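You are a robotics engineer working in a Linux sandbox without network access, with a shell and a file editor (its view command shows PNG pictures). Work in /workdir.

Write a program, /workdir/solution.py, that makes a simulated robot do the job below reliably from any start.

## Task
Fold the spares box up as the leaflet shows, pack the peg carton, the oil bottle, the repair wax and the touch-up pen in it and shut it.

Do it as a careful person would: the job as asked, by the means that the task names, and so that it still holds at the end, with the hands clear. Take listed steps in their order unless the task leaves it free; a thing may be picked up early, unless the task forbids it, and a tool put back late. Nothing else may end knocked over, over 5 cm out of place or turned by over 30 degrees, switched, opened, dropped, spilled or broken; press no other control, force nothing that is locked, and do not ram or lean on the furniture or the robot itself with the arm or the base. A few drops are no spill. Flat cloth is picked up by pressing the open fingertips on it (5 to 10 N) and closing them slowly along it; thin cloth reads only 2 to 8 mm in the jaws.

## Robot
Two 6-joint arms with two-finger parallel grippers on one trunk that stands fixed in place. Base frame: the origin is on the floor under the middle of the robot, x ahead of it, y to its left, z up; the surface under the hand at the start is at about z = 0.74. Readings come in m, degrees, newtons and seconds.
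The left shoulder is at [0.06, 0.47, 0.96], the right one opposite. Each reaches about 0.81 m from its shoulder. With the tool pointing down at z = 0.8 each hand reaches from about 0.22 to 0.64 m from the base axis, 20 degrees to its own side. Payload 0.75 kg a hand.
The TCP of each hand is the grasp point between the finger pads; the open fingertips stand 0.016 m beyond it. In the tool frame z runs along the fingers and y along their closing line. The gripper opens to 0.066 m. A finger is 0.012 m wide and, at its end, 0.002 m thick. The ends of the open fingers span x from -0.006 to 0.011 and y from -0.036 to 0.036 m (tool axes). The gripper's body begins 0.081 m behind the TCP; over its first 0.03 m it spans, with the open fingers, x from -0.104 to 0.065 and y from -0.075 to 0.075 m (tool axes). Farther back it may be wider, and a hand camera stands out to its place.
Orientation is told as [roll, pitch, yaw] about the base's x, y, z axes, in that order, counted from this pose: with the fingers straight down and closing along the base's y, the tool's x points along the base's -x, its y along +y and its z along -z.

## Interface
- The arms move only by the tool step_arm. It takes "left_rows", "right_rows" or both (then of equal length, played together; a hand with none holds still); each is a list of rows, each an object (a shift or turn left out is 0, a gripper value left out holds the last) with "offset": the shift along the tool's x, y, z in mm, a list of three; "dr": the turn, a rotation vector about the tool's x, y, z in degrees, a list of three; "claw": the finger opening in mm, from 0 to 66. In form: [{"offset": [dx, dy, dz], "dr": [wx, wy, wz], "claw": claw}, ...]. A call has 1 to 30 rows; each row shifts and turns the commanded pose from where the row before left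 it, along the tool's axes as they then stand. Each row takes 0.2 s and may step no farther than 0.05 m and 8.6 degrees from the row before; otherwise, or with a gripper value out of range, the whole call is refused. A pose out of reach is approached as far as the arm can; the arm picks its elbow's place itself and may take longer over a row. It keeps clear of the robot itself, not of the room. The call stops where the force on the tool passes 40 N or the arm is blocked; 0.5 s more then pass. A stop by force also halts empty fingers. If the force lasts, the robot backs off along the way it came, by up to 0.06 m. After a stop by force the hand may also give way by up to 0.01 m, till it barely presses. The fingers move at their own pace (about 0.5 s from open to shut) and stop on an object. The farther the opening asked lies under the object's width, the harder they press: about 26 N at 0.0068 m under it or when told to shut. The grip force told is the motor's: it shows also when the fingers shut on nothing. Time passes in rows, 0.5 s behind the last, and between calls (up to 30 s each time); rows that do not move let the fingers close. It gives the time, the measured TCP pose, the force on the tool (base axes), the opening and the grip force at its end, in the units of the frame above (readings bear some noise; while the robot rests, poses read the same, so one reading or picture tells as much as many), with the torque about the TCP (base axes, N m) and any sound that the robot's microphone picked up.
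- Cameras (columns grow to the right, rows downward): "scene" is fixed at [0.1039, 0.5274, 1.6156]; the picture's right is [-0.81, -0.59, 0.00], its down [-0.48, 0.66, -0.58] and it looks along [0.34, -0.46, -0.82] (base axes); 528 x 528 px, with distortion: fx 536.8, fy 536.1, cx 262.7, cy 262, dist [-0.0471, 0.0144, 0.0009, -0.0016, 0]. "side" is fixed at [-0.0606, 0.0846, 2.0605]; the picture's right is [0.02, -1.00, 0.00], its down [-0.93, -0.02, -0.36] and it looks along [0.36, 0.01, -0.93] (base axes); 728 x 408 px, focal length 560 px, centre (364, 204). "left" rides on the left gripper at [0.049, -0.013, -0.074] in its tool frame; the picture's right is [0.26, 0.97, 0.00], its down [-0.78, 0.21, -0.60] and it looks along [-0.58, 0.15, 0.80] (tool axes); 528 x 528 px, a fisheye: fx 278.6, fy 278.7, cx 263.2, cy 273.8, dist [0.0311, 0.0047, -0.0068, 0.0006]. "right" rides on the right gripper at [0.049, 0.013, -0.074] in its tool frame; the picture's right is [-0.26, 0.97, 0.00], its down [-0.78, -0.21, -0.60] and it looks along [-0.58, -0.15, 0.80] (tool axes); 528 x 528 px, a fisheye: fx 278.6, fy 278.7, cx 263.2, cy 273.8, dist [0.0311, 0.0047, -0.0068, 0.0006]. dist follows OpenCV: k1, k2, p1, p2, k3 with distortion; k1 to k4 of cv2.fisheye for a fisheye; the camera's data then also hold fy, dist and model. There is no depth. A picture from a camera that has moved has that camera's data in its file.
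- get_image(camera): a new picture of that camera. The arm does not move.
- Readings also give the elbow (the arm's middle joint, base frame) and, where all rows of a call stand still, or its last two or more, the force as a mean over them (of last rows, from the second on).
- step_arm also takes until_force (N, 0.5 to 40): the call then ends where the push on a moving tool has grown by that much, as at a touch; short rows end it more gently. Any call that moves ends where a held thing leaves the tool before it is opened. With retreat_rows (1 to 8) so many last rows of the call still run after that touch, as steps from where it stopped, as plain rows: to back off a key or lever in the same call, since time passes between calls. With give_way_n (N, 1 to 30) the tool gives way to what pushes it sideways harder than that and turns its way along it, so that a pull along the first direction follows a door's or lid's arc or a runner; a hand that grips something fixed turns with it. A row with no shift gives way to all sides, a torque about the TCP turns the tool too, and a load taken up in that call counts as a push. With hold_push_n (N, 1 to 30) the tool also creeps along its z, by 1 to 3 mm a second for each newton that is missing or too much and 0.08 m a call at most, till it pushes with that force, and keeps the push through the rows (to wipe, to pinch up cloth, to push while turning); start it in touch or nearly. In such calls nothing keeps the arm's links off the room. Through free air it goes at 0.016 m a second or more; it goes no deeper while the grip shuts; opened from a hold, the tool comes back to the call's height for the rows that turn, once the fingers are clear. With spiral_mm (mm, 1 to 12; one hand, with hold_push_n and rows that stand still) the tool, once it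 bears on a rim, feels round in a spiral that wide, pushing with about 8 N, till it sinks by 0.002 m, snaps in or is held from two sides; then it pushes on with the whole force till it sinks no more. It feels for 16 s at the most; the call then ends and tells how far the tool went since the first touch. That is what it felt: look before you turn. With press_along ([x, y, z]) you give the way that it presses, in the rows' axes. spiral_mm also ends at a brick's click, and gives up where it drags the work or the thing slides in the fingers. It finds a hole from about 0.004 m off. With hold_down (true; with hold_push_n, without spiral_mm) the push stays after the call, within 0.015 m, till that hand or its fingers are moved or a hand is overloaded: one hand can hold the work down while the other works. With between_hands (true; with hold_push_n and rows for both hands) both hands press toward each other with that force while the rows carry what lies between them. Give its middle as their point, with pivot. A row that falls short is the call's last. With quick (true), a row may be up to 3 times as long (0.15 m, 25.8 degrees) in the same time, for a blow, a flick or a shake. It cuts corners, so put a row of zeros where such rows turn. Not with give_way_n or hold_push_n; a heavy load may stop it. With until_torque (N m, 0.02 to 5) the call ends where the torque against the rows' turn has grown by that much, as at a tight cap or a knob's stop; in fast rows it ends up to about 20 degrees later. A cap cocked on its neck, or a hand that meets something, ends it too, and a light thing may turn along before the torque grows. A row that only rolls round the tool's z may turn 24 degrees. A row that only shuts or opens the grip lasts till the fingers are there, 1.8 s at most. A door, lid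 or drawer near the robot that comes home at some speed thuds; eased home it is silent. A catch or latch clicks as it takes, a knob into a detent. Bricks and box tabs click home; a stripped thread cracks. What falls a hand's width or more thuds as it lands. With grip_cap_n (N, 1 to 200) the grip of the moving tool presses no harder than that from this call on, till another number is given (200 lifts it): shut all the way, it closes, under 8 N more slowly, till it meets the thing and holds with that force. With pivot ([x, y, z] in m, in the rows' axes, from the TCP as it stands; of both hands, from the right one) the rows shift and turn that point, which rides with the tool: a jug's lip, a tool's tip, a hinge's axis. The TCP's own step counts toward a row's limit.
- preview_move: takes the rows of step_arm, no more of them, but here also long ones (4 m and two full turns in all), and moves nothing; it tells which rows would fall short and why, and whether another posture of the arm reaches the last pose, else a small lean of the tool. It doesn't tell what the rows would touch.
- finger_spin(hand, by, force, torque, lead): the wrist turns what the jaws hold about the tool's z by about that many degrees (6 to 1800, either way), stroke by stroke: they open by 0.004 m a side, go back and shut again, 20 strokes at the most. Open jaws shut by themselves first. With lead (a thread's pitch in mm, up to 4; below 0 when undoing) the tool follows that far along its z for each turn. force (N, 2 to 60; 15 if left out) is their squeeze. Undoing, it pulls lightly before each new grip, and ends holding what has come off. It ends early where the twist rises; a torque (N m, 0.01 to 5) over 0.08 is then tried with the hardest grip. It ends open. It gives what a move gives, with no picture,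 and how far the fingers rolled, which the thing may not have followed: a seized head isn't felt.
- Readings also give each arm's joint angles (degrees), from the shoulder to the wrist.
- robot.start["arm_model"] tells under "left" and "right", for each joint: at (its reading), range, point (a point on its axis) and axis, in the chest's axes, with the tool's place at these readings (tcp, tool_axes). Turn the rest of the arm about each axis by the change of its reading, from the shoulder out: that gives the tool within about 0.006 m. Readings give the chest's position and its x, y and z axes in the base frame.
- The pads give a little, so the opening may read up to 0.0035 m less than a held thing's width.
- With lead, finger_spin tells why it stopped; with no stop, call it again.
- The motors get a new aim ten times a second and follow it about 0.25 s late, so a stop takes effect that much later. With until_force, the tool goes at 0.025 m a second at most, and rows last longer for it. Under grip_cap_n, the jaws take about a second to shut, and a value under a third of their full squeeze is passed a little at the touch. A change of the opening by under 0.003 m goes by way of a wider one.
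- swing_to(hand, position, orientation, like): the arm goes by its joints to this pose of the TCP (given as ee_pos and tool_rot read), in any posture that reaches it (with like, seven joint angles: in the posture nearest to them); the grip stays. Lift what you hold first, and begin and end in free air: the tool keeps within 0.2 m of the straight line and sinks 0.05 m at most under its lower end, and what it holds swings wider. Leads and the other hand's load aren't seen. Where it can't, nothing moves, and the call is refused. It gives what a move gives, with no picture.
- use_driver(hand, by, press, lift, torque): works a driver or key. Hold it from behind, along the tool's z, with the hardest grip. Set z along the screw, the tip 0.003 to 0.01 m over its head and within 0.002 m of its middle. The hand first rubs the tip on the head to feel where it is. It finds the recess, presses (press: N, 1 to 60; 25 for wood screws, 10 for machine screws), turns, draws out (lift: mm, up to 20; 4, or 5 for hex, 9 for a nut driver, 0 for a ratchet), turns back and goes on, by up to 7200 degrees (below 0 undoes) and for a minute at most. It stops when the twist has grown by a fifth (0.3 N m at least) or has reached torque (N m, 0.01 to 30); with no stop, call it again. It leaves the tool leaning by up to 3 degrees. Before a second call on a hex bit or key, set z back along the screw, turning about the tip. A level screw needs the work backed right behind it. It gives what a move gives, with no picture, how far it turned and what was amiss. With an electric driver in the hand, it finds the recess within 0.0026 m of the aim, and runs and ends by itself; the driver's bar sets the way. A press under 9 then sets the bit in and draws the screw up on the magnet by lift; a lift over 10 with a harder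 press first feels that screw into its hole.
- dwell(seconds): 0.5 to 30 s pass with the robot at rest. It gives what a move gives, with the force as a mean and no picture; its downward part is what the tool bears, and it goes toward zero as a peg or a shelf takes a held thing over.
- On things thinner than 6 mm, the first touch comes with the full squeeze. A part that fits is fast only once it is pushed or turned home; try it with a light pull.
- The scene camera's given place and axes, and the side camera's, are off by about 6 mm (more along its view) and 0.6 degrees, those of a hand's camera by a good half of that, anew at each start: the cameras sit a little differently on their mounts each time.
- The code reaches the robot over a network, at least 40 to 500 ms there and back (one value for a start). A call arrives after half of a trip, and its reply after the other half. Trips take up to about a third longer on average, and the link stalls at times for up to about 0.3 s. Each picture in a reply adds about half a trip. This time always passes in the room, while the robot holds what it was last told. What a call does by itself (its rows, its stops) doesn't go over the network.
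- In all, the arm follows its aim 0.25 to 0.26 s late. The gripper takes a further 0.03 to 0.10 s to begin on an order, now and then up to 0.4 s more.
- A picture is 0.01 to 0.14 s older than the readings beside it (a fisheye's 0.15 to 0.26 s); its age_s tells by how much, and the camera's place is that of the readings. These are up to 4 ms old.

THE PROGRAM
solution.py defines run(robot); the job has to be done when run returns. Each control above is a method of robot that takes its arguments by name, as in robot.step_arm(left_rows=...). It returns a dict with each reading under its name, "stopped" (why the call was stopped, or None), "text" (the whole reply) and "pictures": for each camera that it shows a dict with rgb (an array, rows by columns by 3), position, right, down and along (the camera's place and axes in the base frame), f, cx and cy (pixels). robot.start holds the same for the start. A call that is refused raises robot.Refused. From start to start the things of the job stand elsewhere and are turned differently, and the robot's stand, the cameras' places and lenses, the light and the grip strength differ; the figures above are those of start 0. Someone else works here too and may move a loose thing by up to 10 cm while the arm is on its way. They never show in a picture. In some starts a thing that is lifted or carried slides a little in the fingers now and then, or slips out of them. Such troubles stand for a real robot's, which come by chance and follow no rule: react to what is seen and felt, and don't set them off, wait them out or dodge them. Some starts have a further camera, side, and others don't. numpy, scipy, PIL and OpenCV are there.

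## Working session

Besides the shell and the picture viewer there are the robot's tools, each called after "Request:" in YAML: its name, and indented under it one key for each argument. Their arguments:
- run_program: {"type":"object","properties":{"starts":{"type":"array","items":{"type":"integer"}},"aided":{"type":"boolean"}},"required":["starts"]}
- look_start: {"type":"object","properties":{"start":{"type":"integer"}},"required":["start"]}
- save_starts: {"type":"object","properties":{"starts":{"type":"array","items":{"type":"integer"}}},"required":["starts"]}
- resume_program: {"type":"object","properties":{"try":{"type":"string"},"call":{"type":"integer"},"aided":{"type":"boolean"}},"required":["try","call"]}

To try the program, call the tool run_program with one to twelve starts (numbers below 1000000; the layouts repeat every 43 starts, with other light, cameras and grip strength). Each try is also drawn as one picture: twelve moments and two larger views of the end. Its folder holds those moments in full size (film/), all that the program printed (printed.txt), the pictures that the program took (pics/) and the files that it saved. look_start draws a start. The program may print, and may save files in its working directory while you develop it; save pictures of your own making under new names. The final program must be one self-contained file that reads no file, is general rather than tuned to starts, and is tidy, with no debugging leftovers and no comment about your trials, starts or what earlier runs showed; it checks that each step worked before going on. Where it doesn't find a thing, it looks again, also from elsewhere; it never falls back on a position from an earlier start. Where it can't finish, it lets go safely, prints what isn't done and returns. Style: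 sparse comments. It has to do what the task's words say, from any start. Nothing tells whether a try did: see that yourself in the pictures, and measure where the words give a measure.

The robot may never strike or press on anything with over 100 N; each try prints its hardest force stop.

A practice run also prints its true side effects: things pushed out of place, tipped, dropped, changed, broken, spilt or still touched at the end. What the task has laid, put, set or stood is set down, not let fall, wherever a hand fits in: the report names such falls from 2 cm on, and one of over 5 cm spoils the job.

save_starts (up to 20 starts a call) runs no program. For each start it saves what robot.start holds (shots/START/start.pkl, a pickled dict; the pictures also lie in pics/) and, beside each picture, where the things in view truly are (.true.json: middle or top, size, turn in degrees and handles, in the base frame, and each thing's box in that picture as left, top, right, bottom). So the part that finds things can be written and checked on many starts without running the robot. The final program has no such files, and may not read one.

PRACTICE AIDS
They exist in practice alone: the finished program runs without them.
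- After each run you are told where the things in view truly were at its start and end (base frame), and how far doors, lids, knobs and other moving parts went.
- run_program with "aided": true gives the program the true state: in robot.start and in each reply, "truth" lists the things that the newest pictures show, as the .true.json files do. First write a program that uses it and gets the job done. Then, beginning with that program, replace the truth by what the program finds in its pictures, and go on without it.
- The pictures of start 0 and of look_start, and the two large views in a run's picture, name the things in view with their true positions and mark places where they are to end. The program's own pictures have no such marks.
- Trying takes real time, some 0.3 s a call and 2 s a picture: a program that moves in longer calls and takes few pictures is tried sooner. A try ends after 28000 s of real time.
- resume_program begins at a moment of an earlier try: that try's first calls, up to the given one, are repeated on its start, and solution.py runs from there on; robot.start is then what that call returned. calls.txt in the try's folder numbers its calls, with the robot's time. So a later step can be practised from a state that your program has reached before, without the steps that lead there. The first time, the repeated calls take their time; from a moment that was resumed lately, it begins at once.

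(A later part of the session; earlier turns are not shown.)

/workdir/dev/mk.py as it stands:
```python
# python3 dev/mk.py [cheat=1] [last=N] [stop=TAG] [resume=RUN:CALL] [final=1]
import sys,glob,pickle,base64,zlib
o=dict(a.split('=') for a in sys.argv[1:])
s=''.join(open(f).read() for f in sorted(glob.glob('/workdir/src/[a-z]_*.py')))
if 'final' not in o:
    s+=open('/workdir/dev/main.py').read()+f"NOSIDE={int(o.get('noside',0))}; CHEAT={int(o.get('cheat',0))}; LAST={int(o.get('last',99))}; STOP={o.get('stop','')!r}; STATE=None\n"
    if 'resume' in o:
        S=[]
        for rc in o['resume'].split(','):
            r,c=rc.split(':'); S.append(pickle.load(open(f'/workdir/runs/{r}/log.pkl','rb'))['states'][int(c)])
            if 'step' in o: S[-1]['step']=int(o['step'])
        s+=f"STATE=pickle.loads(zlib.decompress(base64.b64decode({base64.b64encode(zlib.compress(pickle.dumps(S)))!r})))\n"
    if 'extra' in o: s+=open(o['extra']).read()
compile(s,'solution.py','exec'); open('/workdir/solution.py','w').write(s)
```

Request:
run_program:
  starts: [46,48,49,50,52,54,56,62]
  aided: true

```text
start 46: the program ran to its end; ended at 1400 s after 691 calls; force stops 0; side effects: none; picture: runs/060_start46/film.png
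truly, at the start (base frame, m): spares box middle [0.357, -0.166, 0.741], turned -160.0 degrees; peg carton middle [0.413, 0.121, 0.753], turned -91.0 degrees; spares box inside top [0.358, -0.168, 0.743], turned -160.0 degrees; oil bottle middle [0.433, 0.217, 0.753], turned 89.0 degrees; repair wax middle [0.258, 0.146, 0.751], turned -136.0 degrees; touch-up pen middle [0.568, 0.195, 0.748], turned -84.0 degrees; screw-in leg middle [0.35, 0.325, 0.789], turned -90.0 degrees; screw-in leg middle [0.26, 0.325, 0.789], turned -90.0 degrees; spares box front wall middle [0.323, -0.071, 0.741], turned to -0.0 degrees (shut 90.0, open 0.0); spares box wall top middle [0.314, -0.046, 0.741], turned to -0.0 degrees (shut 90.0, open 0.0); spares box inner wall middle [0.305, -0.02, 0.741], turned to 0.0 degrees (shut 90.0, open 0.0); spares box right front ear middle [0.214, -0.108, 0.741], turned to -0.0 degrees (shut 90.0, open 0.0); spares box right side middle [0.248, -0.205, 0.741], turned to 0.0 degrees (shut 90.0, open 0.0); spares box left front ear middle [0.432, -0.031, 0.741], turned to -0.0 degrees (shut 90.0, open 0.0); spares box left side middle [0.466, -0.127, 0.741], turned to 0.0 degrees (shut 90.0, open 0.0); spares box back wall middle [0.391, -0.261, 0.741], turned to -0.0 degrees (shut 90.0, open 0.0)
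truly, at the end (base frame, m): spares box middle [0.388, -0.087, 0.741], turned -163.0 degrees; peg carton middle [0.391, -0.066, 0.756], turned -73.0 degrees; spares box inside top [0.388, -0.088, 0.743], turned -163.0 degrees; oil bottle middle [0.343, -0.105, 0.756], turned 111.0 degrees; repair wax middle [0.406, -0.128, 0.754], turned -47.0 degrees; touch-up pen middle [0.441, -0.071, 0.751], turned -72.0 degrees; spares box wall top middle [0.366, -0.016, 0.79], turned to 85.1 degrees (shut 90.0, open 0.0); spares box right back ear middle [0.347, -0.174, 0.766], turned to 94.4 degrees (shut 90.0, open 0.0); spares box back wall middle [0.411, -0.161, 0.766], turned to 88.0 degrees (shut 90.0, open 0.0); spares box right front ear middle [0.307, -0.035, 0.766], turned to 89.6 degrees (shut 90.0, open 0.0); spares box front wall middle [0.365, -0.013, 0.766], turned to 89.4 degrees (shut 90.0, open 0.0); spares box inner wall middle [0.367, -0.02, 0.766], turned to 94.0 degrees (shut 90.0, open 0.0); spares box lid flap middle [0.369, -0.024, 0.768], turned to 87.1 degrees (shut 90.0, open 0.0); spares box lid middle [0.39, -0.093, 0.789], turned to 92.7 degrees (shut 90.0, open 0.0); spares box left front ear middle [0.426, 0.002, 0.766], turned to 89.6 degrees (shut 90.0, open 0.0); spares box right lid wing middle [0.307, -0.115, 0.77], turned to 93.5 degrees (shut 90.0, open 0.0)
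truly, parts that move: spares box front wall turns from 90 (shut) to 0 (open) degrees: -0 at the start, -0.1 to 90.5 on the way, 89.4 at the end; spares box wall top turns from 90 (shut) to 0 (open) degrees: -0 at the start, -0.1 to 97 on the way, 85.1 at the end; spares box inner wall turns from 90 (shut) to 0 (open) degrees: 0 at the start, 0 to 101.9 on the way, 94 at the end; spares box right front ear turns from 90 (shut) to 0 (open) degrees: -0 at the start, -23.9 to 154.6 on the way, 89.6 at the end; spares box right side turns from 90 (shut) to 0 (open) degrees: 0 at the start, 0 to 144.7 on the way, 89.7 at the end; spares box left front ear turns from 90 (shut) to 0 (open) degrees: -0 at the start, -14.6 to 136.2 on the way, 89.6 at the end; spares box left side turns from 90 (shut) to 0 (open) degrees: 0 at the start, 0 to 141.5 on the way, 89.7 at the end; spares box back wall turns from 90 (shut) to 0 (open) degrees: -0 at the start, -1.3 to 91.4 on the way, 88 at the end
pack: stopped in row 21 (left hand): the held thing left the tool; the commanded pose is now the measured one
The box is folded, packed and shut.

start 48: the program ran to its end; ended at 1302 s after 682 calls; force stops 0; side effects: none; picture: runs/060_start48/film.png
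truly, at the start (base frame, m): spares box middle [0.312, -0.01, 0.741], turned 166.0 degrees; peg carton middle [0.377, 0.283, 0.753], turned -82.0 degrees; spares box inside top [0.311, -0.011, 0.743], turned 166.0 degrees; oil bottle middle [0.541, 0.202, 0.753], turned 85.0 degrees; repair wax middle [0.248, 0.286, 0.751], turned -57.0 degrees; touch-up pen middle [0.531, 0.326, 0.748], turned 31.0 degrees; screw-in leg middle [0.35, 0.375, 0.789], turned -90.0 degrees; screw-in leg middle [0.35, 0.462, 0.789], turned -90.0 degrees; orange locking pin middle [0.44, 0.415, 0.759], turned -90.0 degrees; orange locking pin middle [0.49, 0.415, 0.759], turned -90.0 degrees; orange locking pin middle [0.44, 0.465, 0.759], turned -90.0 degrees; orange locking pin middle [0.49, 0.465, 0.759], turned -90.0 degrees; screw-in leg middle [0.26, 0.375, 0.789], turned -90.0 degrees; screw-in leg middle [0.26, 0.462, 0.789], turned -90.0 degrees; spares box left side middle [0.424, -0.037, 0.741], turned to 0.0 degrees (shut 90.0, open 0.0); spares box back wall middle [0.288, -0.108, 0.741], turned to -0.0 degrees (shut 90.0, open 0.0)
truly, at the end (base frame, m): spares box middle [0.398, -0.095, 0.741], turned -164.0 degrees; peg carton middle [0.399, -0.074, 0.756], turned 105.0 degrees; spares box inside top [0.399, -0.096, 0.743], turned -164.0 degrees; oil bottle middle [0.349, -0.107, 0.756], turned 109.0 degrees; repair wax middle [0.417, -0.14, 0.754], turned 103.0 degrees; touch-up pen middle [0.447, -0.082, 0.751], turned -73.0 degrees; spares box wall top middle [0.378, -0.024, 0.79], turned to 83.7 degrees (shut 90.0, open 0.0); spares box right back ear middle [0.356, -0.183, 0.766], turned to 90.2 degrees (shut 90.0, open 0.0); spares box right front ear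 middle [0.318, -0.041, 0.766], turned to 89.6 degrees (shut 90.0, open 0.0); spares box back wall middle [0.419, -0.169, 0.766], turned to 87.5 degrees (shut 90.0, open 0.0); spares box front wall middle [0.377, -0.021, 0.766], turned to 89.4 degrees (shut 90.0, open 0.0); spares box inner wall middle [0.379, -0.028, 0.767], turned to 95.4 degrees (shut 90.0, open 0.0); spares box lid flap middle [0.38, -0.032, 0.768], turned to 86.6 degrees (shut 90.0, open 0.0); spares box lid middle [0.4, -0.101, 0.789], turned to 93.1 degrees (shut 90.0, open 0.0); spares box left front ear middle [0.438, -0.007, 0.765], turned to 89.6 degrees (shut 90.0, open 0.0); spares box left back ear middle [0.48, -0.148, 0.765], turned to 89.6 degrees (shut 90.0, open 0.0)
truly, parts that move: spares box left side turns from 90 (shut) to 0 (open) degrees: 0 at the start, 0 to 142 on the way, 90.2 at the end; spares box back wall turns from 90 (shut) to 0 (open) degrees: -0 at the start, -1.3 to 90.9 on the way, 87.5 at the end; spares box left lid wing turns from 90 (shut) to 0 (open) degrees: 0 at the start, 0 to 162.7 on the way, 93.6 at the end; spares box lid turns from 90 (shut) to 0 (open) degrees: -0 at the start, -3.6 to 95.1 on the way, 93.1 at the end; spares box left back ear turns from 90 (shut) to 0 (open) degrees: 0 at the start, -16 to 169.2 on the way, 89.6 at the end; spares box right lid wing turns from 90 (shut) to 0 (open) degrees: 0 at the start, 0 to 161.9 on the way, 93.3 at the end; spares box lid flap turns from 90 (shut) to 0 (open) degrees: 0 at the start, -14.3 to 138.4 on the way, 86.6 at the end; spares box right back ear turns from 90 (shut) to 0 (open) degrees: 0 at the start, -14.3 to 172 on the way, 90.2 at the end
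The box is folded, packed and shut.

start 49: the program ran to its end; ended at 1431 s after 706 calls; force stops 0; side effects: none; picture: runs/060_start49/film.png
truly, at the start (base frame, m): spares box middle [0.372, -0.041, 0.741], turned 150.0 degrees; peg carton middle [0.467, 0.196, 0.753], turned 142.0 degrees; spares box inside top [0.371, -0.042, 0.743], turned 150.0 degrees; oil bottle middle [0.479, 0.311, 0.753], turned -92.0 degrees; repair wax middle [0.373, 0.272, 0.751], turned -6.0 degrees; touch-up pen middle [0.579, 0.225, 0.748], turned -53.0 degrees; screw-in leg middle [0.4, 0.375, 0.789], turned -90.0 degrees; screw-in leg middle [0.4, 0.462, 0.789], turned -90.0 degrees; screw-in leg middle [0.31, 0.375, 0.789], turned -90.0 degrees; screw-in leg middle [0.31, 0.462, 0.789], turned -90.0 degrees; orange locking pin middle [0.49, 0.415, 0.759], turned -90.0 degrees; orange locking pin middle [0.49, 0.465, 0.759], turned -90.0 degrees; orange locking pin middle [0.54, 0.415, 0.759], turned -90.0 degrees; orange locking pin middle [0.54, 0.465, 0.759], turned -90.0 degrees; spares box back wall middle [0.322, -0.128, 0.741], turned to -0.0 degrees (shut 90.0, open 0.0); spares box right side middle [0.272, 0.017, 0.741], turned to 0.0 degrees (shut 90.0, open 0.0)
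truly, at the end (base frame, m): spares box middle [0.394, -0.083, 0.741], turned -165.0 degrees; peg carton middle [0.399, -0.062, 0.756], turned -75.0 degrees; spares box inside top [0.394, -0.085, 0.743], turned -165.0 degrees; repair wax middle [0.414, -0.129, 0.754], turned 154.0 degrees; touch-up pen middle [0.447, -0.072, 0.751], turned -75.0 degrees; spares box wall top middle [0.374, -0.012, 0.79], turned to 83.8 degrees (shut 90.0, open 0.0); spares box right front ear middle [0.314, -0.029, 0.766], turned to 89.6 degrees (shut 90.0, open 0.0); spares box right back ear middle [0.351, -0.17, 0.766], turned to 93.2 degrees (shut 90.0, open 0.0); spares box front wall middle [0.373, -0.009, 0.766], turned to 89.4 degrees (shut 90.0, open 0.0); spares box back wall middle [0.414, -0.158, 0.766], turned to 87.9 degrees (shut 90.0, open 0.0); spares box inner wall middle [0.375, -0.016, 0.767], turned to 95.3 degrees (shut 90.0, open 0.0); spares box lid flap middle [0.376, -0.02, 0.767], turned to 86.7 degrees (shut 90.0, open 0.0); spares box lid middle [0.395, -0.09, 0.788], turned to 93.1 degrees (shut 90.0, open 0.0); spares box left front ear middle [0.434, 0.004, 0.765], turned to 89.6 degrees (shut 90.0, open 0.0); spares box left back ear middle [0.475, -0.135, 0.765], turned to 94.0 degrees (shut 90.0, open 0.0); spares box right lid wing middle [0.312, -0.11, 0.77], turned to 94.2 degrees (shut 90.0, open 0.0)
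truly, parts that move: spares box back wall turns from 90 (shut) to 0 (open) degrees: -0 at the start, -1.2 to 91.3 on the way, 87.9 at the end; spares box right side turns from 90 (shut) to 0 (open) degrees: 0 at the start, 0 to 140.2 on the way, 89.7 at the end; spares box left lid wing turns from 90 (shut) to 0 (open) degrees: 0 at the start, 0 to 162.9 on the way, 94.7 at the end; spares box lid turns from 90 (shut) to 0 (open) degrees: -0 at the start, -9.4 to 93.2 on the way, 93.1 at the end; spares box left back ear turns from 90 (shut) to 0 (open) degrees: 0 at the start, -15.1 to 169.4 on the way, 94 at the end; spares box left side turns from 90 (shut) to 0 (open) degrees: 0 at the start, 0 to 141.8 on the way, 91 at the end; spares box front wall turns from 90 (shut) to 0 (open) degrees: -0 at the start, -0.1 to 90.5 on the way, 89.4 at the end; spares box right back ear turns from 90 (shut) to 0 (open) degrees: 0 at the start, -11.9 to 172 on the way, 93.2 at the end
The box is folded, packed and shut.

start 50: the program ran to its end; ended at 1313 s after 697 calls; force stops 0; side effects: none; picture: runs/060_start50/film.png
truly, at the start (base frame, m): spares box middle [0.333, -0.144, 0.741], turned -166.0 degrees; peg carton middle [0.471, 0.119, 0.753], turned 150.0 degrees; spares box inside top [0.333, -0.146, 0.743], turned -166.0 degrees; oil bottle middle [0.375, 0.157, 0.753], turned 98.0 degrees; repair wax middle [0.29, 0.121, 0.751], turned -105.0 degrees; touch-up pen middle [0.557, 0.116, 0.748], turned -76.0 degrees; screw-in leg middle [0.35, 0.275, 0.789], turned -90.0 degrees; screw-in leg middle [0.26, 0.275, 0.789], turned -90.0 degrees; screw-in leg middle [0.35, 0.362, 0.789], turned -90.0 degrees; orange locking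 pin middle [0.44, 0.315, 0.759], turned -90.0 degrees; orange locking pin middle [0.49, 0.315, 0.759], turned -90.0 degrees; screw-in leg middle [0.26, 0.362, 0.789], turned -90.0 degrees; spares box front wall middle [0.308, -0.046, 0.741], turned to -0.0 degrees (shut 90.0, open 0.0); orange locking pin middle [0.44, 0.365, 0.759], turned -90.0 degrees; spares box inner wall middle [0.295, 0.006, 0.741], turned to 0.0 degrees (shut 90.0, open 0.0); spares box left front ear middle [0.419, -0.016, 0.741], turned to -0.0 degrees (shut 90.0, open 0.0)
truly, at the end (base frame, m): spares box middle [0.397, -0.067, 0.741], turned -163.0 degrees; peg carton middle [0.398, -0.039, 0.756], turned -73.0 degrees; oil bottle middle [0.351, -0.079, 0.756], turned -73.0 degrees; repair wax middle [0.415, -0.107, 0.754], turned 18.0 degrees; touch-up pen middle [0.449, -0.051, 0.751], turned -72.0 degrees; spares box wall top middle [0.375, 0.004, 0.79], turned to 83.3 degrees (shut 90.0, open 0.0); spares box right front ear middle [0.316, -0.015, 0.766], turned to 89.6 degrees (shut 90.0, open 0.0); spares box right back ear middle [0.356, -0.154, 0.766], turned to 92.5 degrees (shut 90.0, open 0.0); spares box back wall middle [0.419, -0.141, 0.766], turned to 87.7 degrees (shut 90.0, open 0.0); spares box front wall middle [0.374, 0.007, 0.766], turned to 89.4 degrees (shut 90.0, open 0.0); spares box lid flap middle [0.378, -0.004, 0.769], turned to 87.3 degrees (shut 90.0, open 0.0); spares box inner wall middle [0.376, 0.0, 0.767], turned to 95.7 degrees (shut 90.0, open 0.0); spares box lid middle [0.399, -0.073, 0.789], turned to 92.5 degrees (shut 90.0, open 0.0); spares box left back ear middle [0.48, -0.117, 0.766], turned to 92.4 degrees (shut 90.0, open 0.0); spares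 box left front ear middle [0.435, 0.022, 0.766], turned to 89.6 degrees (shut 90.0, open 0.0); spares box right lid wing middle [0.316, -0.095, 0.771], turned to 93.8 degrees (shut 90.0, open 0.0)
truly, parts that move: spares box front wall turns from 90 (shut) to 0 (open) degrees: -0 at the start, -0.1 to 90.5 on the way, 89.4 at the end; spares box inner wall turns from 90 (shut) to 0 (open) degrees: 0 at the start, 0 to 108 on the way, 95.7 at the end; spares box left front ear turns from 90 (shut) to 0 (open) degrees: -0 at the start, -14.5 to 137.6 on the way, 89.6 at the end; spares box back wall turns from 90 (shut) to 0 (open) degrees: -0 at the start, -1.2 to 91.3 on the way, 87.7 at the end; spares box right back ear turns from 90 (shut) to 0 (open) degrees: 0 at the start, -17.6 to 172 on the way, 92.5 at the end; spares box lid turns from 90 (shut) to 0 (open) degrees: 0 at the start, -5.6 to 93.6 on the way, 92.5 at the end; spares box right lid wing turns from 90 (shut) to 0 (open) degrees: 0 at the start, 0 to 160.4 on the way, 93.8 at the end; spares box right side turns from 90 (shut) to 0 (open) degrees: 0 at the start, 0 to 142.4 on the way, 89.6 at the end
The box is folded, packed and shut.

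start 52: the program ran to its end; ended at 1338 s after 725 calls; force stops 0; side effects: none; picture: runs/060_start52/film.png
truly, at the start (base frame, m): spares box middle [0.433, -0.134, 0.741], turned -162.0 degrees; peg carton middle [0.593, 0.231, 0.753], turned -137.0 degrees; spares box inside top [0.434, -0.136, 0.743], turned -162.0 degrees; oil bottle middle [0.59, 0.153, 0.753], turned 8.0 degrees; repair wax middle [0.497, 0.138, 0.751], turned 89.0 degrees; touch-up pen middle [0.554, 0.05, 0.748], turned 93.0 degrees; screw-in leg middle [0.36, 0.275, 0.789], turned -90.0 degrees; screw-in leg middle [0.45, 0.275, 0.789], turned -90.0 degrees; screw-in leg middle [0.36, 0.362, 0.789], turned -90.0 degrees; spares box right side middle [0.324, -0.17, 0.741], turned to 0.0 degrees (shut 90.0, open 0.0); spares box right front ear middle [0.292, -0.072, 0.741], turned to -0.0 degrees (shut 90.0, open 0.0); screw-in leg middle [0.45, 0.362, 0.789], turned -90.0 degrees; spares box front wall middle [0.402, -0.038, 0.741], turned to -0.0 degrees (shut 90.0, open 0.0); spares box wall top middle [0.394, -0.012, 0.741], turned to -0.0 degrees (shut 90.0, open 0.0); spares box right back ear middle [0.355, -0.265, 0.741], turned to 0.0 degrees (shut 90.0, open 0.0); spares box inner wall middle [0.385, 0.013, 0.741], turned to 0.0 degrees (shut 90.0, open 0.0)
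truly, at the end (base frame, m): spares box middle [0.397, -0.077, 0.741], turned -165.0 degrees; peg carton middle [0.399, -0.058, 0.756], turned 105.0 degrees; spares box inside top [0.398, -0.078, 0.743], turned -165.0 degrees; oil bottle middle [0.346, -0.087, 0.756], turned -72.0 degrees; repair wax middle [0.413, -0.117, 0.754], turned 126.0 degrees; touch-up pen middle [0.452, -0.063, 0.751], turned 105.0 degrees; spares box wall top middle [0.378, -0.006, 0.79], turned to 84.5 degrees (shut 90.0, open 0.0); spares box right back ear middle [0.353, -0.164, 0.766], turned to 89.5 degrees (shut 90.0, open 0.0); spares box right front ear middle [0.318, -0.022, 0.766], turned to 89.6 degrees (shut 90.0, open 0.0); spares box back wall middle [0.417, -0.151, 0.766], turned to 88.7 degrees (shut 90.0, open 0.0); spares box front wall middle [0.378, -0.002, 0.766], turned to 89.4 degrees (shut 90.0, open 0.0); spares box inner wall middle [0.379, -0.009, 0.767], turned to 94.6 degrees (shut 90.0, open 0.0); spares box lid flap middle [0.38, -0.013, 0.763], turned to 86.0 degrees (shut 90.0, open 0.0); spares box lid middle [0.399, -0.083, 0.786], turned to 93.9 degrees (shut 90.0, open 0.0); spares box left back ear middle [0.478, -0.131, 0.766], turned to 90.5 degrees (shut 90.0, open 0.0); spares box left front ear middle [0.439, 0.01, 0.766], turned to 89.6 degrees (shut 90.0, open 0.0)
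truly, parts that move: spares box right side turns from 90 (shut) to 0 (open) degrees: 0 at the start, 0 to 139.4 on the way, 89.6 at the end; spares box right front ear turns from 90 (shut) to 0 (open) degrees: -0 at the start, -10.3 to 155.4 on the way, 89.6 at the end; spares box front wall turns from 90 (shut) to 0 (open) degrees: -0 at the start, -0.1 to 90.5 on the way, 89.4 at the end; spares box wall top turns from 90 (shut) to 0 (open) degrees: -0 at the start, -0.2 to 97.8 on the way, 84.5 at the end; spares box right back ear turns from 90 (shut) to 0 (open) degrees: 0 at the start, -10.3 to 172 on the way, 89.5 at the end; spares box inner wall turns from 90 (shut) to 0 (open) degrees: 0 at the start, 0 to 104.8 on the way, 94.6 at the end; spares box right lid wing turns from 90 (shut) to 0 (open) degrees: 0 at the start, 0 to 159.4 on the way, 87.8 at the end; spares box back wall turns from 90 (shut) to 0 (open) degrees: -0 at the start, -1.2 to 91.5 on the way, 88.7 at the end
fold_ear: the hands have no room side by side
The box is folded, packed and shut.

start 54: the program ran to its end; ended at 1327 s after 716 calls; force stops 0; side effects: none; picture: runs/060_start54/film.png
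truly, at the start (base frame, m): spares box middle [0.4, -0.062, 0.741], turned -161.0 degrees; peg carton middle [0.606, 0.251, 0.753], turned -112.0 degrees; spares box inside top [0.401, -0.063, 0.743], turned -161.0 degrees; oil bottle middle [0.509, 0.198, 0.753], turned -31.0 degrees; repair wax middle [0.386, 0.186, 0.751], turned -60.0 degrees; touch-up pen middle [0.589, 0.07, 0.748], turned 142.0 degrees; screw-in leg middle [0.4, 0.325, 0.789], turned -90.0 degrees; screw-in leg middle [0.4, 0.412, 0.789], turned -90.0 degrees; screw-in leg middle [0.31, 0.325, 0.789], turned -90.0 degrees; screw-in leg middle [0.31, 0.412, 0.789], turned -90.0 degrees; orange locking pin middle [0.49, 0.365, 0.759], turned -90.0 degrees; spares box right side middle [0.291, -0.099, 0.741], turned to 0.0 degrees (shut 90.0, open 0.0); orange locking pin middle [0.49, 0.415, 0.759], turned -90.0 degrees; spares box right back ear middle [0.324, -0.194, 0.741], turned to 0.0 degrees (shut 90.0, open 0.0); orange locking pin middle [0.54, 0.365, 0.759], turned -90.0 degrees; spares box back wall middle [0.433, -0.157, 0.741], turned to -0.0 degrees (shut 90.0, open 0.0)
truly, at the end (base frame, m): spares box middle [0.394, -0.083, 0.741], turned -165.0 degrees; peg carton middle [0.396, -0.06, 0.756], turned -75.0 degrees; spares box inside top [0.395, -0.084, 0.743], turned -165.0 degrees; oil bottle middle [0.346, -0.097, 0.756], turned -73.0 degrees; repair wax middle [0.41, -0.129, 0.754], turned 87.0 degrees; touch-up pen middle [0.446, -0.065, 0.751], turned 106.0 degrees; spares box wall top middle [0.375, -0.012, 0.79], turned to 83.4 degrees (shut 90.0, open 0.0); spares box right front ear middle [0.315, -0.028, 0.766], turned to 89.6 degrees (shut 90.0, open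 0.0); spares box right back ear middle [0.35, -0.169, 0.766], turned to 91.4 degrees (shut 90.0, open 0.0); spares box back wall middle [0.414, -0.158, 0.766], turned to 87.5 degrees (shut 90.0, open 0.0); spares box front wall middle [0.375, -0.008, 0.766], turned to 89.4 degrees (shut 90.0, open 0.0); spares box lid flap middle [0.377, -0.019, 0.771], turned to 87.6 degrees (shut 90.0, open 0.0); spares box inner wall middle [0.376, -0.015, 0.767], turned to 95.7 degrees (shut 90.0, open 0.0); spares box lid middle [0.396, -0.089, 0.79], turned to 92.0 degrees (shut 90.0, open 0.0); spares box left front ear middle [0.436, 0.004, 0.766], turned to 89.6 degrees (shut 90.0, open 0.0); spares box left back ear middle [0.475, -0.136, 0.766], turned to 91.2 degrees (shut 90.0, open 0.0)
truly, parts that move: spares box right side turns from 90 (shut) to 0 (open) degrees: 0 at the start, 0 to 141.6 on the way, 89.6 at the end; spares box right back ear turns from 90 (shut) to 0 (open) degrees: 0 at the start, -14.7 to 172 on the way, 91.4 at the end; spares box back wall turns from 90 (shut) to 0 (open) degrees: -0 at the start, -1.2 to 91.3 on the way, 87.5 at the end; spares box right lid wing turns from 90 (shut) to 0 (open) degrees: 0 at the start, 0 to 165.6 on the way, 96.7 at the end; spares box front wall turns from 90 (shut) to 0 (open) degrees: -0 at the start, -0.1 to 90.5 on the way, 89.4 at the end; spares box wall top turns from 90 (shut) to 0 (open) degrees: -0 at the start, -0.2 to 97.3 on the way, 83.4 at the end; spares box lid turns from 90 (shut) to 0 (open) degrees: 0 at the start, -4.7 to 92.9 on the way, 92 at the end; spares box lid flap turns from 90 (shut) to 0 (open) degrees: 0 at the start, -13.3 to 139.6 on the way, 87.6 at the end
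The box is folded, packed and shut.

start 56: the program ran to its end; ended at 1499 s after 684 calls; force stops 0; side effects: none; picture: runs/060_start56/film.png
truly, at the start (base frame, m): spares box middle [0.34, -0.113, 0.741], turned 158.0 degrees; peg carton middle [0.347, 0.167, 0.753], turned -97.0 degrees; spares box inside top [0.339, -0.115, 0.743], turned 158.0 degrees; oil bottle middle [0.408, 0.178, 0.753], turned 89.0 degrees; repair wax middle [0.271, 0.127, 0.751], turned -66.0 degrees; touch-up pen middle [0.531, 0.157, 0.748], turned -16.0 degrees; screw-in leg middle [0.35, 0.275, 0.789], turned -90.0 degrees; screw-in leg middle [0.26, 0.275, 0.789], turned -90.0 degrees; screw-in leg middle [0.35, 0.362, 0.789], turned -90.0 degrees; orange locking pin middle [0.44, 0.315, 0.759], turned -90.0 degrees; spares box front wall middle [0.377, -0.02, 0.741], turned to -0.0 degrees (shut 90.0, open 0.0); screw-in leg middle [0.26, 0.362, 0.789], turned -90.0 degrees; spares box wall top middle [0.387, 0.006, 0.741], turned to -0.0 degrees (shut 90.0, open 0.0); orange locking pin middle [0.49, 0.315, 0.759], turned -90.0 degrees; spares box right side middle [0.232, -0.071, 0.741], turned to 0.0 degrees (shut 90.0, open 0.0); spares box inner wall middle [0.397, 0.031, 0.741], turned to 0.0 degrees (shut 90.0, open 0.0)
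truly, at the end (base frame, m): spares box middle [0.391, -0.092, 0.741], turned -164.0 degrees; peg carton middle [0.393, -0.071, 0.756], turned 107.0 degrees; oil bottle middle [0.342, -0.094, 0.756], turned -71.0 degrees; repair wax middle [0.41, -0.132, 0.754], turned 57.0 degrees; touch-up pen middle [0.443, -0.075, 0.751], turned -74.0 degrees; spares box wall top middle [0.371, -0.021, 0.79], turned to 83.2 degrees (shut 90.0, open 0.0); spares box right front ear middle [0.311, -0.039, 0.766], turned to 89.6 degrees (shut 90.0, open 0.0); spares box right back ear middle [0.349, -0.178, 0.766], turned to 94.2 degrees (shut 90.0, open 0.0); spares box front wall middle [0.37, -0.018, 0.766], turned to 89.4 degrees (shut 90.0, open 0.0); spares box back wall middle [0.413, -0.166, 0.766], turned to 88.0 degrees (shut 90.0, open 0.0); spares box lid flap middle [0.373, -0.029, 0.769], turned to 87.4 degrees (shut 90.0, open 0.0); spares box inner wall middle [0.372, -0.025, 0.767], turned to 95.9 degrees (shut 90.0, open 0.0); spares box lid middle [0.393, -0.098, 0.789], turned to 92.3 degrees (shut 90.0, open 0.0); spares box left front ear middle [0.43, -0.004, 0.766], turned to 89.6 degrees (shut 90.0, open 0.0); spares box left back ear middle [0.474, -0.142, 0.766], turned to 94.2 degrees (shut 90.0, open 0.0); spares box right lid wing middle [0.31, -0.12, 0.771], turned to 92.8 degrees (shut 90.0, open 0.0)
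truly, parts that move: spares box front wall turns from 90 (shut) to 0 (open) degrees: -0 at the start, -0.1 to 90.5 on the way, 89.4 at the end; spares box wall top turns from 90 (shut) to 0 (open) degrees: -0 at the start, -0.3 to 97.5 on the way, 83.2 at the end; spares box right side turns from 90 (shut) to 0 (open) degrees: 0 at the start, 0 to 142.8 on the way, 89.7 at the end; spares box inner wall turns from 90 (shut) to 0 (open) degrees: 0 at the start, 0 to 107.2 on the way, 95.9 at the end; spares box back wall turns from 90 (shut) to 0 (open) degrees: -0 at the start, -1.3 to 91.3 on the way, 88 at the end; spares box lid turns from 90 (shut) to 0 (open) degrees: -0 at the start, -5.3 to 93.2 on the way, 92.3 at the end; spares box left back ear turns from 90 (shut) to 0 (open) degrees: 0 at the start, -14.6 to 169.6 on the way, 94.2 at the end; spares box left lid wing turns from 90 (shut) to 0 (open) degrees: 0 at the start, 0 to 162.2 on the way, 94.2 at the end
fold_ear: the hands have no room side by side
The box is folded, packed and shut.

start 62: the program ran to its end; ended at 1443 s after 720 calls; force stops 0; side effects: none; picture: runs/060_start62/film.png
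truly, at the start (base frame, m): spares box middle [0.446, -0.139, 0.741], turned 179.0 degrees; peg carton middle [0.244, 0.018, 0.753], turned 65.0 degrees; spares box inside top [0.446, -0.141, 0.743], turned 179.0 degrees; oil bottle middle [0.371, 0.121, 0.753], turned -119.0 degrees; repair wax middle [0.522, 0.178, 0.751], turned 8.0 degrees; touch-up pen middle [0.519, 0.094, 0.748], turned -33.0 degrees; screw-in leg middle [0.35, 0.225, 0.789], turned -90.0 degrees; screw-in leg middle [0.26, 0.225, 0.789], turned -90.0 degrees; screw-in leg middle [0.35, 0.312, 0.789], turned -90.0 degrees; orange locking pin middle [0.44, 0.265, 0.759], turned -90.0 degrees; spares box right side middle [0.33, -0.137, 0.741], turned to 0.0 degrees (shut 90.0, open 0.0); screw-in leg middle [0.26, 0.312, 0.789], turned -90.0 degrees; orange locking pin middle [0.49, 0.265, 0.759], turned -90.0 degrees; orange locking pin middle [0.44, 0.315, 0.759], turned -90.0 degrees; spares box right back ear middle [0.328, -0.237, 0.741], turned to 0.0 degrees (shut 90.0, open 0.0); spares box right front ear middle [0.333, -0.034, 0.741], turned to -0.0 degrees (shut 90.0, open 0.0)
truly, at the end (base frame, m): spares box middle [0.403, -0.089, 0.741], turned -163.0 degrees; peg carton middle [0.407, -0.069, 0.756], turned 107.0 degrees; oil bottle middle [0.354, -0.099, 0.756], turned 107.0 degrees; repair wax middle [0.423, -0.133, 0.754], turned 26.0 degrees; touch-up pen middle [0.454, -0.071, 0.751], turned -78.0 degrees; spares box wall top middle [0.382, -0.018, 0.79], turned to 84.8 degrees (shut 90.0, open 0.0); spares box right front ear middle [0.323, -0.036, 0.765], turned to 89.6 degrees (shut 90.0, open 0.0); spares box right back ear middle [0.363, -0.177, 0.765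], turned to 89.8 degrees (shut 90.0, open 0.0); spares box front wall middle [0.381, -0.015, 0.766], turned to 89.4 degrees (shut 90.0, open 0.0); spares box back wall middle [0.425, -0.163, 0.766], turned to 87.6 degrees (shut 90.0, open 0.0); spares box inner wall middle [0.383, -0.022, 0.767], turned to 94.3 degrees (shut 90.0, open 0.0); spares box lid flap middle [0.385, -0.026, 0.763], turned to 84.7 degrees (shut 90.0, open 0.0); screw-in leg middle [0.26, 0.225, 0.789], turned -90.0 degrees; screw-in leg middle [0.35, 0.225, 0.789], turned -90.0 degrees; spares box lid middle [0.405, -0.096, 0.786], turned to 95.0 degrees (shut 90.0, open 0.0); spares box left front ear middle [0.442, -0.001, 0.765], turned to 89.6 degrees (shut 90.0, open 0.0)
truly, parts that move: spares box right side turns from 90 (shut) to 0 (open) degrees: 0 at the start, 0 to 145.8 on the way, 90.6 at the end; spares box right back ear turns from 90 (shut) to 0 (open) degrees: 0 at the start, -27.1 to 172 on the way, 89.8 at the end; spares box right front ear turns from 90 (shut) to 0 (open) degrees: -0 at the start, -27.1 to 152.8 on the way, 89.6 at the end; spares box right lid wing turns from 90 (shut) to 0 (open) degrees: 0 at the start, 0 to 163.5 on the way, 93.4 at the end; spares box back wall turns from 90 (shut) to 0 (open) degrees: -0 at the start, -1.2 to 91.3 on the way, 87.6 at the end; spares box front wall turns from 90 (shut) to 0 (open) degrees: -0 at the start, -0.1 to 90.5 on the way, 89.4 at the end; spares box wall top turns from 90 (shut) to 0 (open) degrees: -0 at the start, -0 to 97.2 on the way, 84.8 at the end; spares box inner wall turns from 90 (shut) to 0 (open) degrees: 0 at the start, 0 to 108.5 on the way, 94.3 at the end
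The box is folded, packed and shut.
```

```bash
cd /workdir && python3 dev/mk.py final=1 && python3 dev/lint.py; wc solution.py; sed -n 1,420p solution.py
```

```text
once ['run']
attrs never read set()
correct {'self'}
touch {'self'}
grasp {'self'}
1787 lines; >120: 0 max 120
3 blanks []
no gap [192]
 1786 11018 91548 solution.py
"""Fold the spares box, pack the four spares in it and shut it."""
import itertools
from dataclasses import dataclass, replace

import cv2
import numpy as np
from scipy import ndimage
from scipy.spatial import ConvexHull, cKDTree
from scipy.spatial.transform import Rotation

TABLE = 0.74
MM = 0.001
UP = np.array([0.0, 0.0, 1.0])


class Failed(Exception):
    """A step did not work."""


class NoRoom(Failed):
    """A hand can't get at its work where the box now stands."""


class FellShort(Failed):
    """An arm did not get to the pose it was sent to."""


def turn(vector):
    return cv2.Rodrigues(np.asarray(vector, float))[0]


def turn_between(a, b):
    return Rotation.from_matrix(a.T @ b).as_rotvec()


def rx(degrees):
    return turn(np.radians([degrees, 0, 0]))


def ry(degrees):
    return turn(np.radians([0, degrees, 0]))


def rz(degrees):
    return turn(np.radians([0, 0, degrees]))


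def cos(degrees):
    return np.cos(np.radians(degrees))


def sin(degrees):
    return np.sin(np.radians(degrees))


def norm(v):
    return np.linalg.norm(v, axis=-1)


def unit(v):
    v = np.asarray(v, float)
    return v / (norm(v)[..., None] + 1e-12)


def corners(xs, ys, zs):
    return np.array(list(itertools.product(xs, ys, zs)), float)


# The box's frame, in mm: x to the far side wall, y to the front wall, z up from the table.
CARD = 3.0
HALF_X, HALF_Y, WALL = 91.5, 76.6, 48.2


def mirrored(half):
    return half + [(-x, y) for x, y in reversed(half)]


def blank_panels():
    """Each panel's parent, crease (a point, and the way out from it) and flat outline."""
    panels = {
        'base': (None, (0, 0), (1, 0), mirrored([(91.5, -76.6), (91.5, 76.6)])),
        'front': ('base', (0, 76.6), (0, 1), mirrored([(92.5, 76.6), (92.5, 124.8)])),
        'rim': ('front', (0, 124.8), (0, 1), mirrored([(88.8, 124.8), (88.8, 131.4)])),
        'inner': ('rim', (0, 131.4), (0, 1), mirrored([(88.8, 131.4), (85.8, 175.8)])),
        'back': ('base', (0, -76.6), (0, -1), mirrored([(92.5, -124.8), (92.5, -76.6)])),
        'lid': ('back', (0, -124.8), (0, -1), mirrored([(87.7, -267), (87.7, -124.8)])),
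        'flap': ('lid', (0, -267), (0, -1), mirrored([(71, -307), (82, -267)])),
    }
    for s, tag in ((1, 'far'), (-1, 'near')):
        for name, parent, point, out, outline in (
            ('side', 'base', (91.5, 0), (1, 0), [(91.5, -73.3), (139.8, -73.3), (139.8, 73.3), (91.5, 73.3)]),
            ('front ear', f'{tag} side', (116, 73.3), (0, 1),
             [(94.5, 73.3), (137.6, 73.3), (137.6, 112.5), (127.5, 131.7), (94.5, 131.7)]),
            ('back ear', f'{tag} side', (116, -73.3), (0, -1),
             [(94.5, -127.2), (128, -127.2), (137.6, -109), (137.6, -73.3), (94.5, -73.3)]),
            ('wing', 'lid', (87.7, -195), (1, 0),
             [(87.7, -259.5), (127.2, -245), (127.2, -172), (116, -151), (104, -138), (96, -132), (87.7, -130)]),
            ('tab', 'inner', (50, 175.8), (0, 1), [(31, 175.8), (69, 175.8), (65, 178.6), (35, 178.6)]),
        ):
            panels[f'{tag} {name}'] = (parent, (s * point[0], point[1]), (s * out[0], out[1]),
                                       [(s * x, y) for x, y in outline[::s]])
    return panels


def inside(outline, points, margin=0.0):
    sides = ConvexHull(outline).equations
    return np.all(points[:, :2] @ sides[:, :2].T + sides[:, 2] <= margin, axis=1)


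def grid(outline):
    ticks = [np.linspace(a, b, int((b - a) / 4) + 2) for a, b in zip(np.min(outline, 0), np.max(outline, 0))]
    points = corners(*ticks, [0])
    return points[inside(outline, points, 1)] * MM


PANELS = blank_panels()
GRIDS = {name: grid(panel[3]) for name, panel in PANELS.items()}
SIDE = {1: 'far', -1: 'near'}


def ear(s, end):
    return f"{SIDE[s]} {'front' if end > 0 else 'back'} ear"


@dataclass
class Place:
    x: float
    y: float
    yaw: float

    @property
    def axes(self):
        return rz(self.yaw)

    def at(self, x, y, z):
        return np.array([self.x, self.y, TABLE]) + self.axes @ [x, y, z] * MM

    def local(self, point):
        return (point - [self.x, self.y, TABLE]) @ self.axes / MM

    def moved(self, x, y, yaw):
        return replace(self, x=self.x + x * MM, y=self.y + y * MM, yaw=self.yaw + yaw)


@dataclass
class Box(Place):
    folds: dict

    def folded(self, folds):
        return replace(self, folds={**self.folds, **folds})

    def frames(self):
        """For each panel, the motion from the flat blank's middle plane (m) to the base frame."""
        frames = {None: (self.axes, self.at(0, 0, CARD / 2))}
        for name, (parent, point, out, _) in PANELS.items():
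            rot, shift = frames[parent]
            fold = turn(np.radians(self.folds.get(name, 0.0)) * np.array([out[1], -out[0], 0.0]))
            pivot = np.array([*point, 0.0]) * MM
            frames[name] = (rot @ fold, shift + rot @ (pivot - fold @ pivot))
        return frames

    def on(self, panel, x, y, z=0.0):
        rot, shift = self.frames()[panel]
        return rot @ [x, y, z] * MM + shift

    def raised(self, *but):
        """What a hand has to keep clear of: the raised card, but for the named panels."""
        if self.folds.get('inner', 0) > 70:
            but += ('near front ear', 'far front ear')
        points = self.points(*but)
        return cKDTree(points[points[:, 2] > TABLE + 0.012]), 0.009

    def points(self, *but):
        return np.vstack([GRIDS[name] @ rot.T + shift for name, (rot, shift) in self.frames().items()
                          if name and name not in but])

    def marks(self):
        points = self.local(self.points())[::15] * MM
        return points, np.zeros(len(points), int)


def block(x, y, z):
    return corners(*(np.linspace(a, b, int((b - a) / step) + 1) for (a, b), step in zip((x, y, z), (4.5, 4.5, 7))))


def disc(radius, z):
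    points = block((-radius, radius), (-radius, radius), z)
    return points[norm(points[:, :2]) < radius + 1]


SIZES = {'peg carton': (66, 44, 26), 'oil bottle': (82, 34, 26),
         'repair wax': (52, 52, 23), 'touch-up pen': (92, 19, 17)}
# The parts of each spare, with their colours. The very first colour tells it from other things.
LOOKS = {
    'peg carton': {('blue', 'paper'): block((-31, 31), (-20, 20), (3, 24)),
                   ('paper',): block((-31, 31), (-20, 9), (26, 26))},
    'oil bottle': {('amber', 'paper'): block((-39, 24), (-15, 15), (4, 22)),
                   ('black',): block((28, 40), (-7, 7), (6, 20)), ('paper',): block((-32, 17), (-11, 5), (26, 26))},
    'repair wax': {('gold', 'paper'): disc(24, (3, 21)), ('paper',): block((-7, 7), (-7, 7), (23, 23))},
    'touch-up pen': {('orange',): block((-44, 15), (-7, 7), (5, 12)), ('brown',): block((19, 44), (-7, 7), (5, 12))},
}


@dataclass
class Spare(Place):
    name: str
    floor: float = 0.0

    def marks(self):
        parts = list(LOOKS[self.name].values())
        owners = np.repeat(np.arange(len(parts)), [len(part) for part in parts])
        return (np.vstack(parts) + self.floor * UP) * MM, owners

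    def points(self):
        return self.marks()[0] @ self.axes.T + self.at(0, 0, 0)


TIP = np.array([0.0025, 0.0, 0.016])
UPPER_ARM = np.array([0.0595, 0.0, 0.3])
FOREARM, HAND, REACH = 0.3, 0.1998, 0.601
LOW = np.radians([-170, -100, 12, -168, -100, -168])
HIGH = np.radians([170, 67.5, 172, 168, 121, 168])
STIFFNESS = np.array([55, 265, 240, 40, 125, 10.0])
FRICTION = np.radians([0.2, 0.92, 0.45, 0.25, 0.3, 0.3])
SAG = np.radians([0, 0.3, 0, 0, 0.15, 0])
DOWN = np.diag([-1.0, 1.0, -1.0])
OPEN = 66.0


def hand_parts(side, claw):
    """Convex parts of a hand, from the middle between its fingertips."""
    finger = np.vstack([corners((-3, 8), (0, 2.2), [16]), corners((-20, 16), (3, 18), [-20]),
                        corners((-31, 25), (6, 27), [-50]), corners((-22, 17), (7, 27), [-78])]) + [0, claw / 2, 0]
    parts = [
        finger, finger * [1, -1, 1],
        corners((-20, 15), (-75, 75), (-103, -79)),
        corners((-35, 20), (-25, 25), (-135, -100)),
        corners((-70, -30), (-12, 12), (-130, -110)),
        np.array([[x, y, z] for x, z in ((-117, -118), (-100, -91), (-62, -110), (-78, -138)) for y in (-22, 22)]),
        corners((40, 65), (-13 * side - 11, -13 * side + 11), (-97, -74)),
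        np.array([[34 * cos(a), 34 * sin(a), z] for a in range(0, 360, 45) for z in (-135, -222)]),
    ]
    return [part * MM - TIP for part in parts]


@dataclass
class Way:
    """A waypoint of the fingertips; what is left out stays as it was."""
    at: np.ndarray = None
    axes: np.ndarray = None
    claw: float = None
    push: tuple = (0, 0, 0)
    rows: int = 1
    pace: float = 30
    by_joints: np.ndarray = None


class Arm:
    def __init__(self, name, reading):
        self.name = name
        self.side = 1 if name == 'left' else -1
        self.shoulder = np.array([0.06, 0.47 * self.side, 0.96])
        self.senses = np.array([-self.side, 1, 1, -self.side, 1, -self.side])
        self.error, self.sag = np.zeros(6), SAG
        self.claw = OPEN
        self.read(reading)
        self.take_over()

    def read(self, reading):
        name = self.name
        self.tcp = np.array(reading[f'{name}_ee_pos'])
        self.tool = Rotation.from_euler('xyz', reading[f'{name}_tool_rot'], degrees=True).as_matrix() @ DOWN
        self.angles = np.radians(np.delete(reading[f'{name}_joint angles'], 2)) * self.senses
        self.width = reading[f'{name}_grip_width'] / MM
        self.force = np.array(reading[f'{name}_force'])

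    def take_over(self):
        """Go on from the measured pose."""
        self.command = (self.tcp, self.tool)
        self.joints = self.angles + self.error
        self.slack = np.zeros(6)
        self.trim = np.zeros(6)
        self.push = np.zeros(3)

    def learn_sag(self):
        """At rest in free air: what the joints lag beyond their friction is sag, and so is a share of the rest."""
        lag = self.angles + self.error - self.joints
        self.sag = np.clip(self.sag + lag - 0.8 * np.clip(lag, -FRICTION - 0.004, FRICTION + 0.004), -0.04, 0.04)

    def forward(self, q):
        frames = [rz(np.degrees(q[0]))]
        for axis, angle in zip((ry, ry, rz, ry, rz), np.degrees(q[1:])):
            frames.append(frames[-1] @ axis(angle))
        elbow = self.shoulder + frames[1] @ UPPER_ARM
        wrist = elbow + frames[2][:, 2] * FOREARM
        tip = wrist + frames[5] @ (TIP + HAND * UP)
        axes = np.array([frame[:, k] for frame, k in zip(frames, (2, 1, 1, 2, 1, 2))])
        levers = np.cross(axes, tip - [self.shoulder, self.shoulder, elbow, wrist, wrist, wrist])
        return tip, frames[5], levers

    def inverse(self, tip, axes, like):
        """The joint angles nearest to the given ones, or None."""
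        d = tip - axes @ (TIP + HAND * UP) - self.shoulder
        upper, far = norm(UPPER_ARM), norm(d)
        if far > REACH:
            return None
        slope = np.arctan2(np.hypot(d[0], d[1]), d[2])
        q0 = np.arctan2(d[1], d[0])
        q1 = slope - np.arccos((upper ** 2 + far ** 2 - FOREARM ** 2) / (2 * upper * far))
        q1 -= np.arctan2(UPPER_ARM[0], UPPER_ARM[2])
        q2 = slope + np.arccos((FOREARM ** 2 + far ** 2 - upper ** 2) / (2 * FOREARM * far)) - q1
        w = (rz(np.degrees(q0)) @ ry(np.degrees(q1 + q2))).T @ axes
        options = [np.array([q0, q1, q2, np.arctan2(s * w[1, 2], s * w[0, 2]), s * np.arccos(np.clip(w[2, 2], -1, 1)),
                             np.arctan2(s * w[2, 1], -s * w[2, 0])]) for s in (1, -1)]
        options = [q for q in options if np.all(q > LOW) and np.all(q < HIGH)]
        return min(options, key=lambda q: norm(q - like), default=None)

    def pose(self, error=None):
        """Where the fingertips truly are, and the hand's axes."""
        told, told_axes, _ = self.forward(self.angles)
        tip, axes, _ = self.forward(self.angles + (self.error if error is None else error))
        return tip + self.tcp + self.tool @ TIP - told, axes @ told_axes.T @ self.tool

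    def aim(self):
        return self.forward(self.joints)[:2]

    def path(self, ways, q=None, claw=None):
        """Joint angles, opening and push for each row, or None where the arm can't follow."""
        q, claw, push = self.joints if q is None else q, self.claw if claw is None else claw, self.push
        steps = []
        for way in ways:
            q0, (tip, axes, _) = q, self.forward(q)
            claw = claw if way.claw is None else way.claw
            if way.by_joints is not None:
                poses = [self.forward(q0 + (way.by_joints - q0) * t) for t in np.linspace(0, 1, 7)]
                shift = 6 * max(norm(a[0] - b[0]) for a, b in zip(poses, poses[1:]))
                spin = 6 * max(norm(turn_between(a[1], b[1])) for a, b in zip(poses, poses[1:]))
                spin = max(spin, np.abs(way.by_joints - q0).max() / 2)
            else:
                line = np.zeros(3) if way.at is None else way.at - tip
                twist = np.zeros(3) if way.axes is None else turn_between(axes, way.axes)
                shift, spin = norm(line), norm(twist)
            count = int(np.ceil(max(way.rows, shift / MM / way.pace, np.degrees(spin) / 6.5)))
            for t in np.arange(1, count + 1) / count:
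                if way.by_joints is not None:
                    q = q0 + (way.by_joints - q0) * t
                else:
                    before, q = q, self.inverse(tip + line * t, axes @ turn(twist * t), q)
                    if q is None or np.abs(q - before).max() > 0.6:
                        return None
                steps.append((q, claw, push + (way.push - push) * t))
            push = np.array(way.push, float)
        return steps

    def row(self, last, q, push, limits=(np.inf, np.inf)):
        """The row from one commanded pose to the next, which makes up for the joints' softness and errors."""
        tip, axes, _ = self.forward(q - self.error - self.sag + self.forward(q)[2] @ push / STIFFNESS)
        shift, twist = last[1].T @ (tip - axes @ TIP - last[0]), turn_between(last[1], axes)
        share = 1 / max(1, norm(shift) / limits[0], np.degrees(norm(twist)) / limits[1])
        return ({'offset': (shift * share / MM).tolist(), 'dr': np.degrees(twist * share).tolist()},
                (last[0] + last[1] @ shift * share, last[1] @ turn(twist * share)))

    def rows(self, steps):
        rows = []
        for i, (q, claw, push) in enumerate(steps):
            self.slack = np.clip(self.slack + (q - self.joints) / np.radians(0.25), -1, 1) * (i < len(steps) - 1)
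            self.joints, self.claw, self.push = q, claw, push
            row, self.command = self.row(self.command, q + FRICTION * self.slack + self.trim, push, (0.049, 8.5))
            rows.append({**row, 'claw': float(claw)})
        return rows


PLATFORM_X, PLATFORM_Z = 0.18, 0.84
CRUISE = 0.88


def surface_points(vertices, spacing):
    points = []
    for triangle in vertices[ConvexHull(vertices).simplices]:
        n = int(norm(triangle - np.roll(triangle, 1, 0)).max() / spacing) + 1
        points.append(np.array([(i, j, n - i - j) for i in range(n + 1) for j in range(n + 1 - i)]) @ triangle / n)
    points = np.vstack(points)
    return np.vstack([points[np.unique(np.round(points / spacing), axis=0, return_index=True)[1]], vertices])


FINGERS = np.vstack([surface_points(part, 0.003) for part in hand_parts(1, 0)[:2]])


class Rig:
    """Plans and plays the moves of both arms."""

    def __init__(self, robot):
        self.robot = robot
        self.left, self.right = Arm('left', robot.start), Arm('right', robot.start)
        self.arms = (self.left, self.right)
        self.skins = {(arm, claw): np.vstack([surface_points(part, 0.012) for part in hand_parts(arm.side, claw)])
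                      for arm in self.arms for claw in (0, 33, 66)}
        self.obstacles = []
        self.heard = ''

    def other(self, arm):
        return self.right if arm is self.left else self.left

    def skin(self, arm, q, claw):
        tip, axes, _ = arm.forward(q)
        return self.skins[arm, 33 * round(claw / 33)] @ axes.T + tip

    def clearance(self, arm, steps, *others):
        """The least room that the hand has on its way, less what it should keep free."""
        room = 0.02
        for q, claw, push in steps[::-2]:
            points = self.skin(arm, q, claw)
            told = self.skin(arm, q - arm.error + arm.forward(q)[2] @ push / STIFFNESS, claw)
            body = points[self.skins[arm, 33 * round(claw / 33)][:, 2] < -0.06]
            room = min(room, np.maximum(told[:, 0] - PLATFORM_X, told[:, 2] - PLATFORM_Z).min() - 0.006,
                       body[:, 2].min() - TABLE - 0.006, norm(told - arm.shoulder).min() - 0.13,
                       *[tree.query(points, distance_upper_bound=0.04)[0].min() - margin
                         for tree, margin in (*self.obstacles, *others)])
        return room
```

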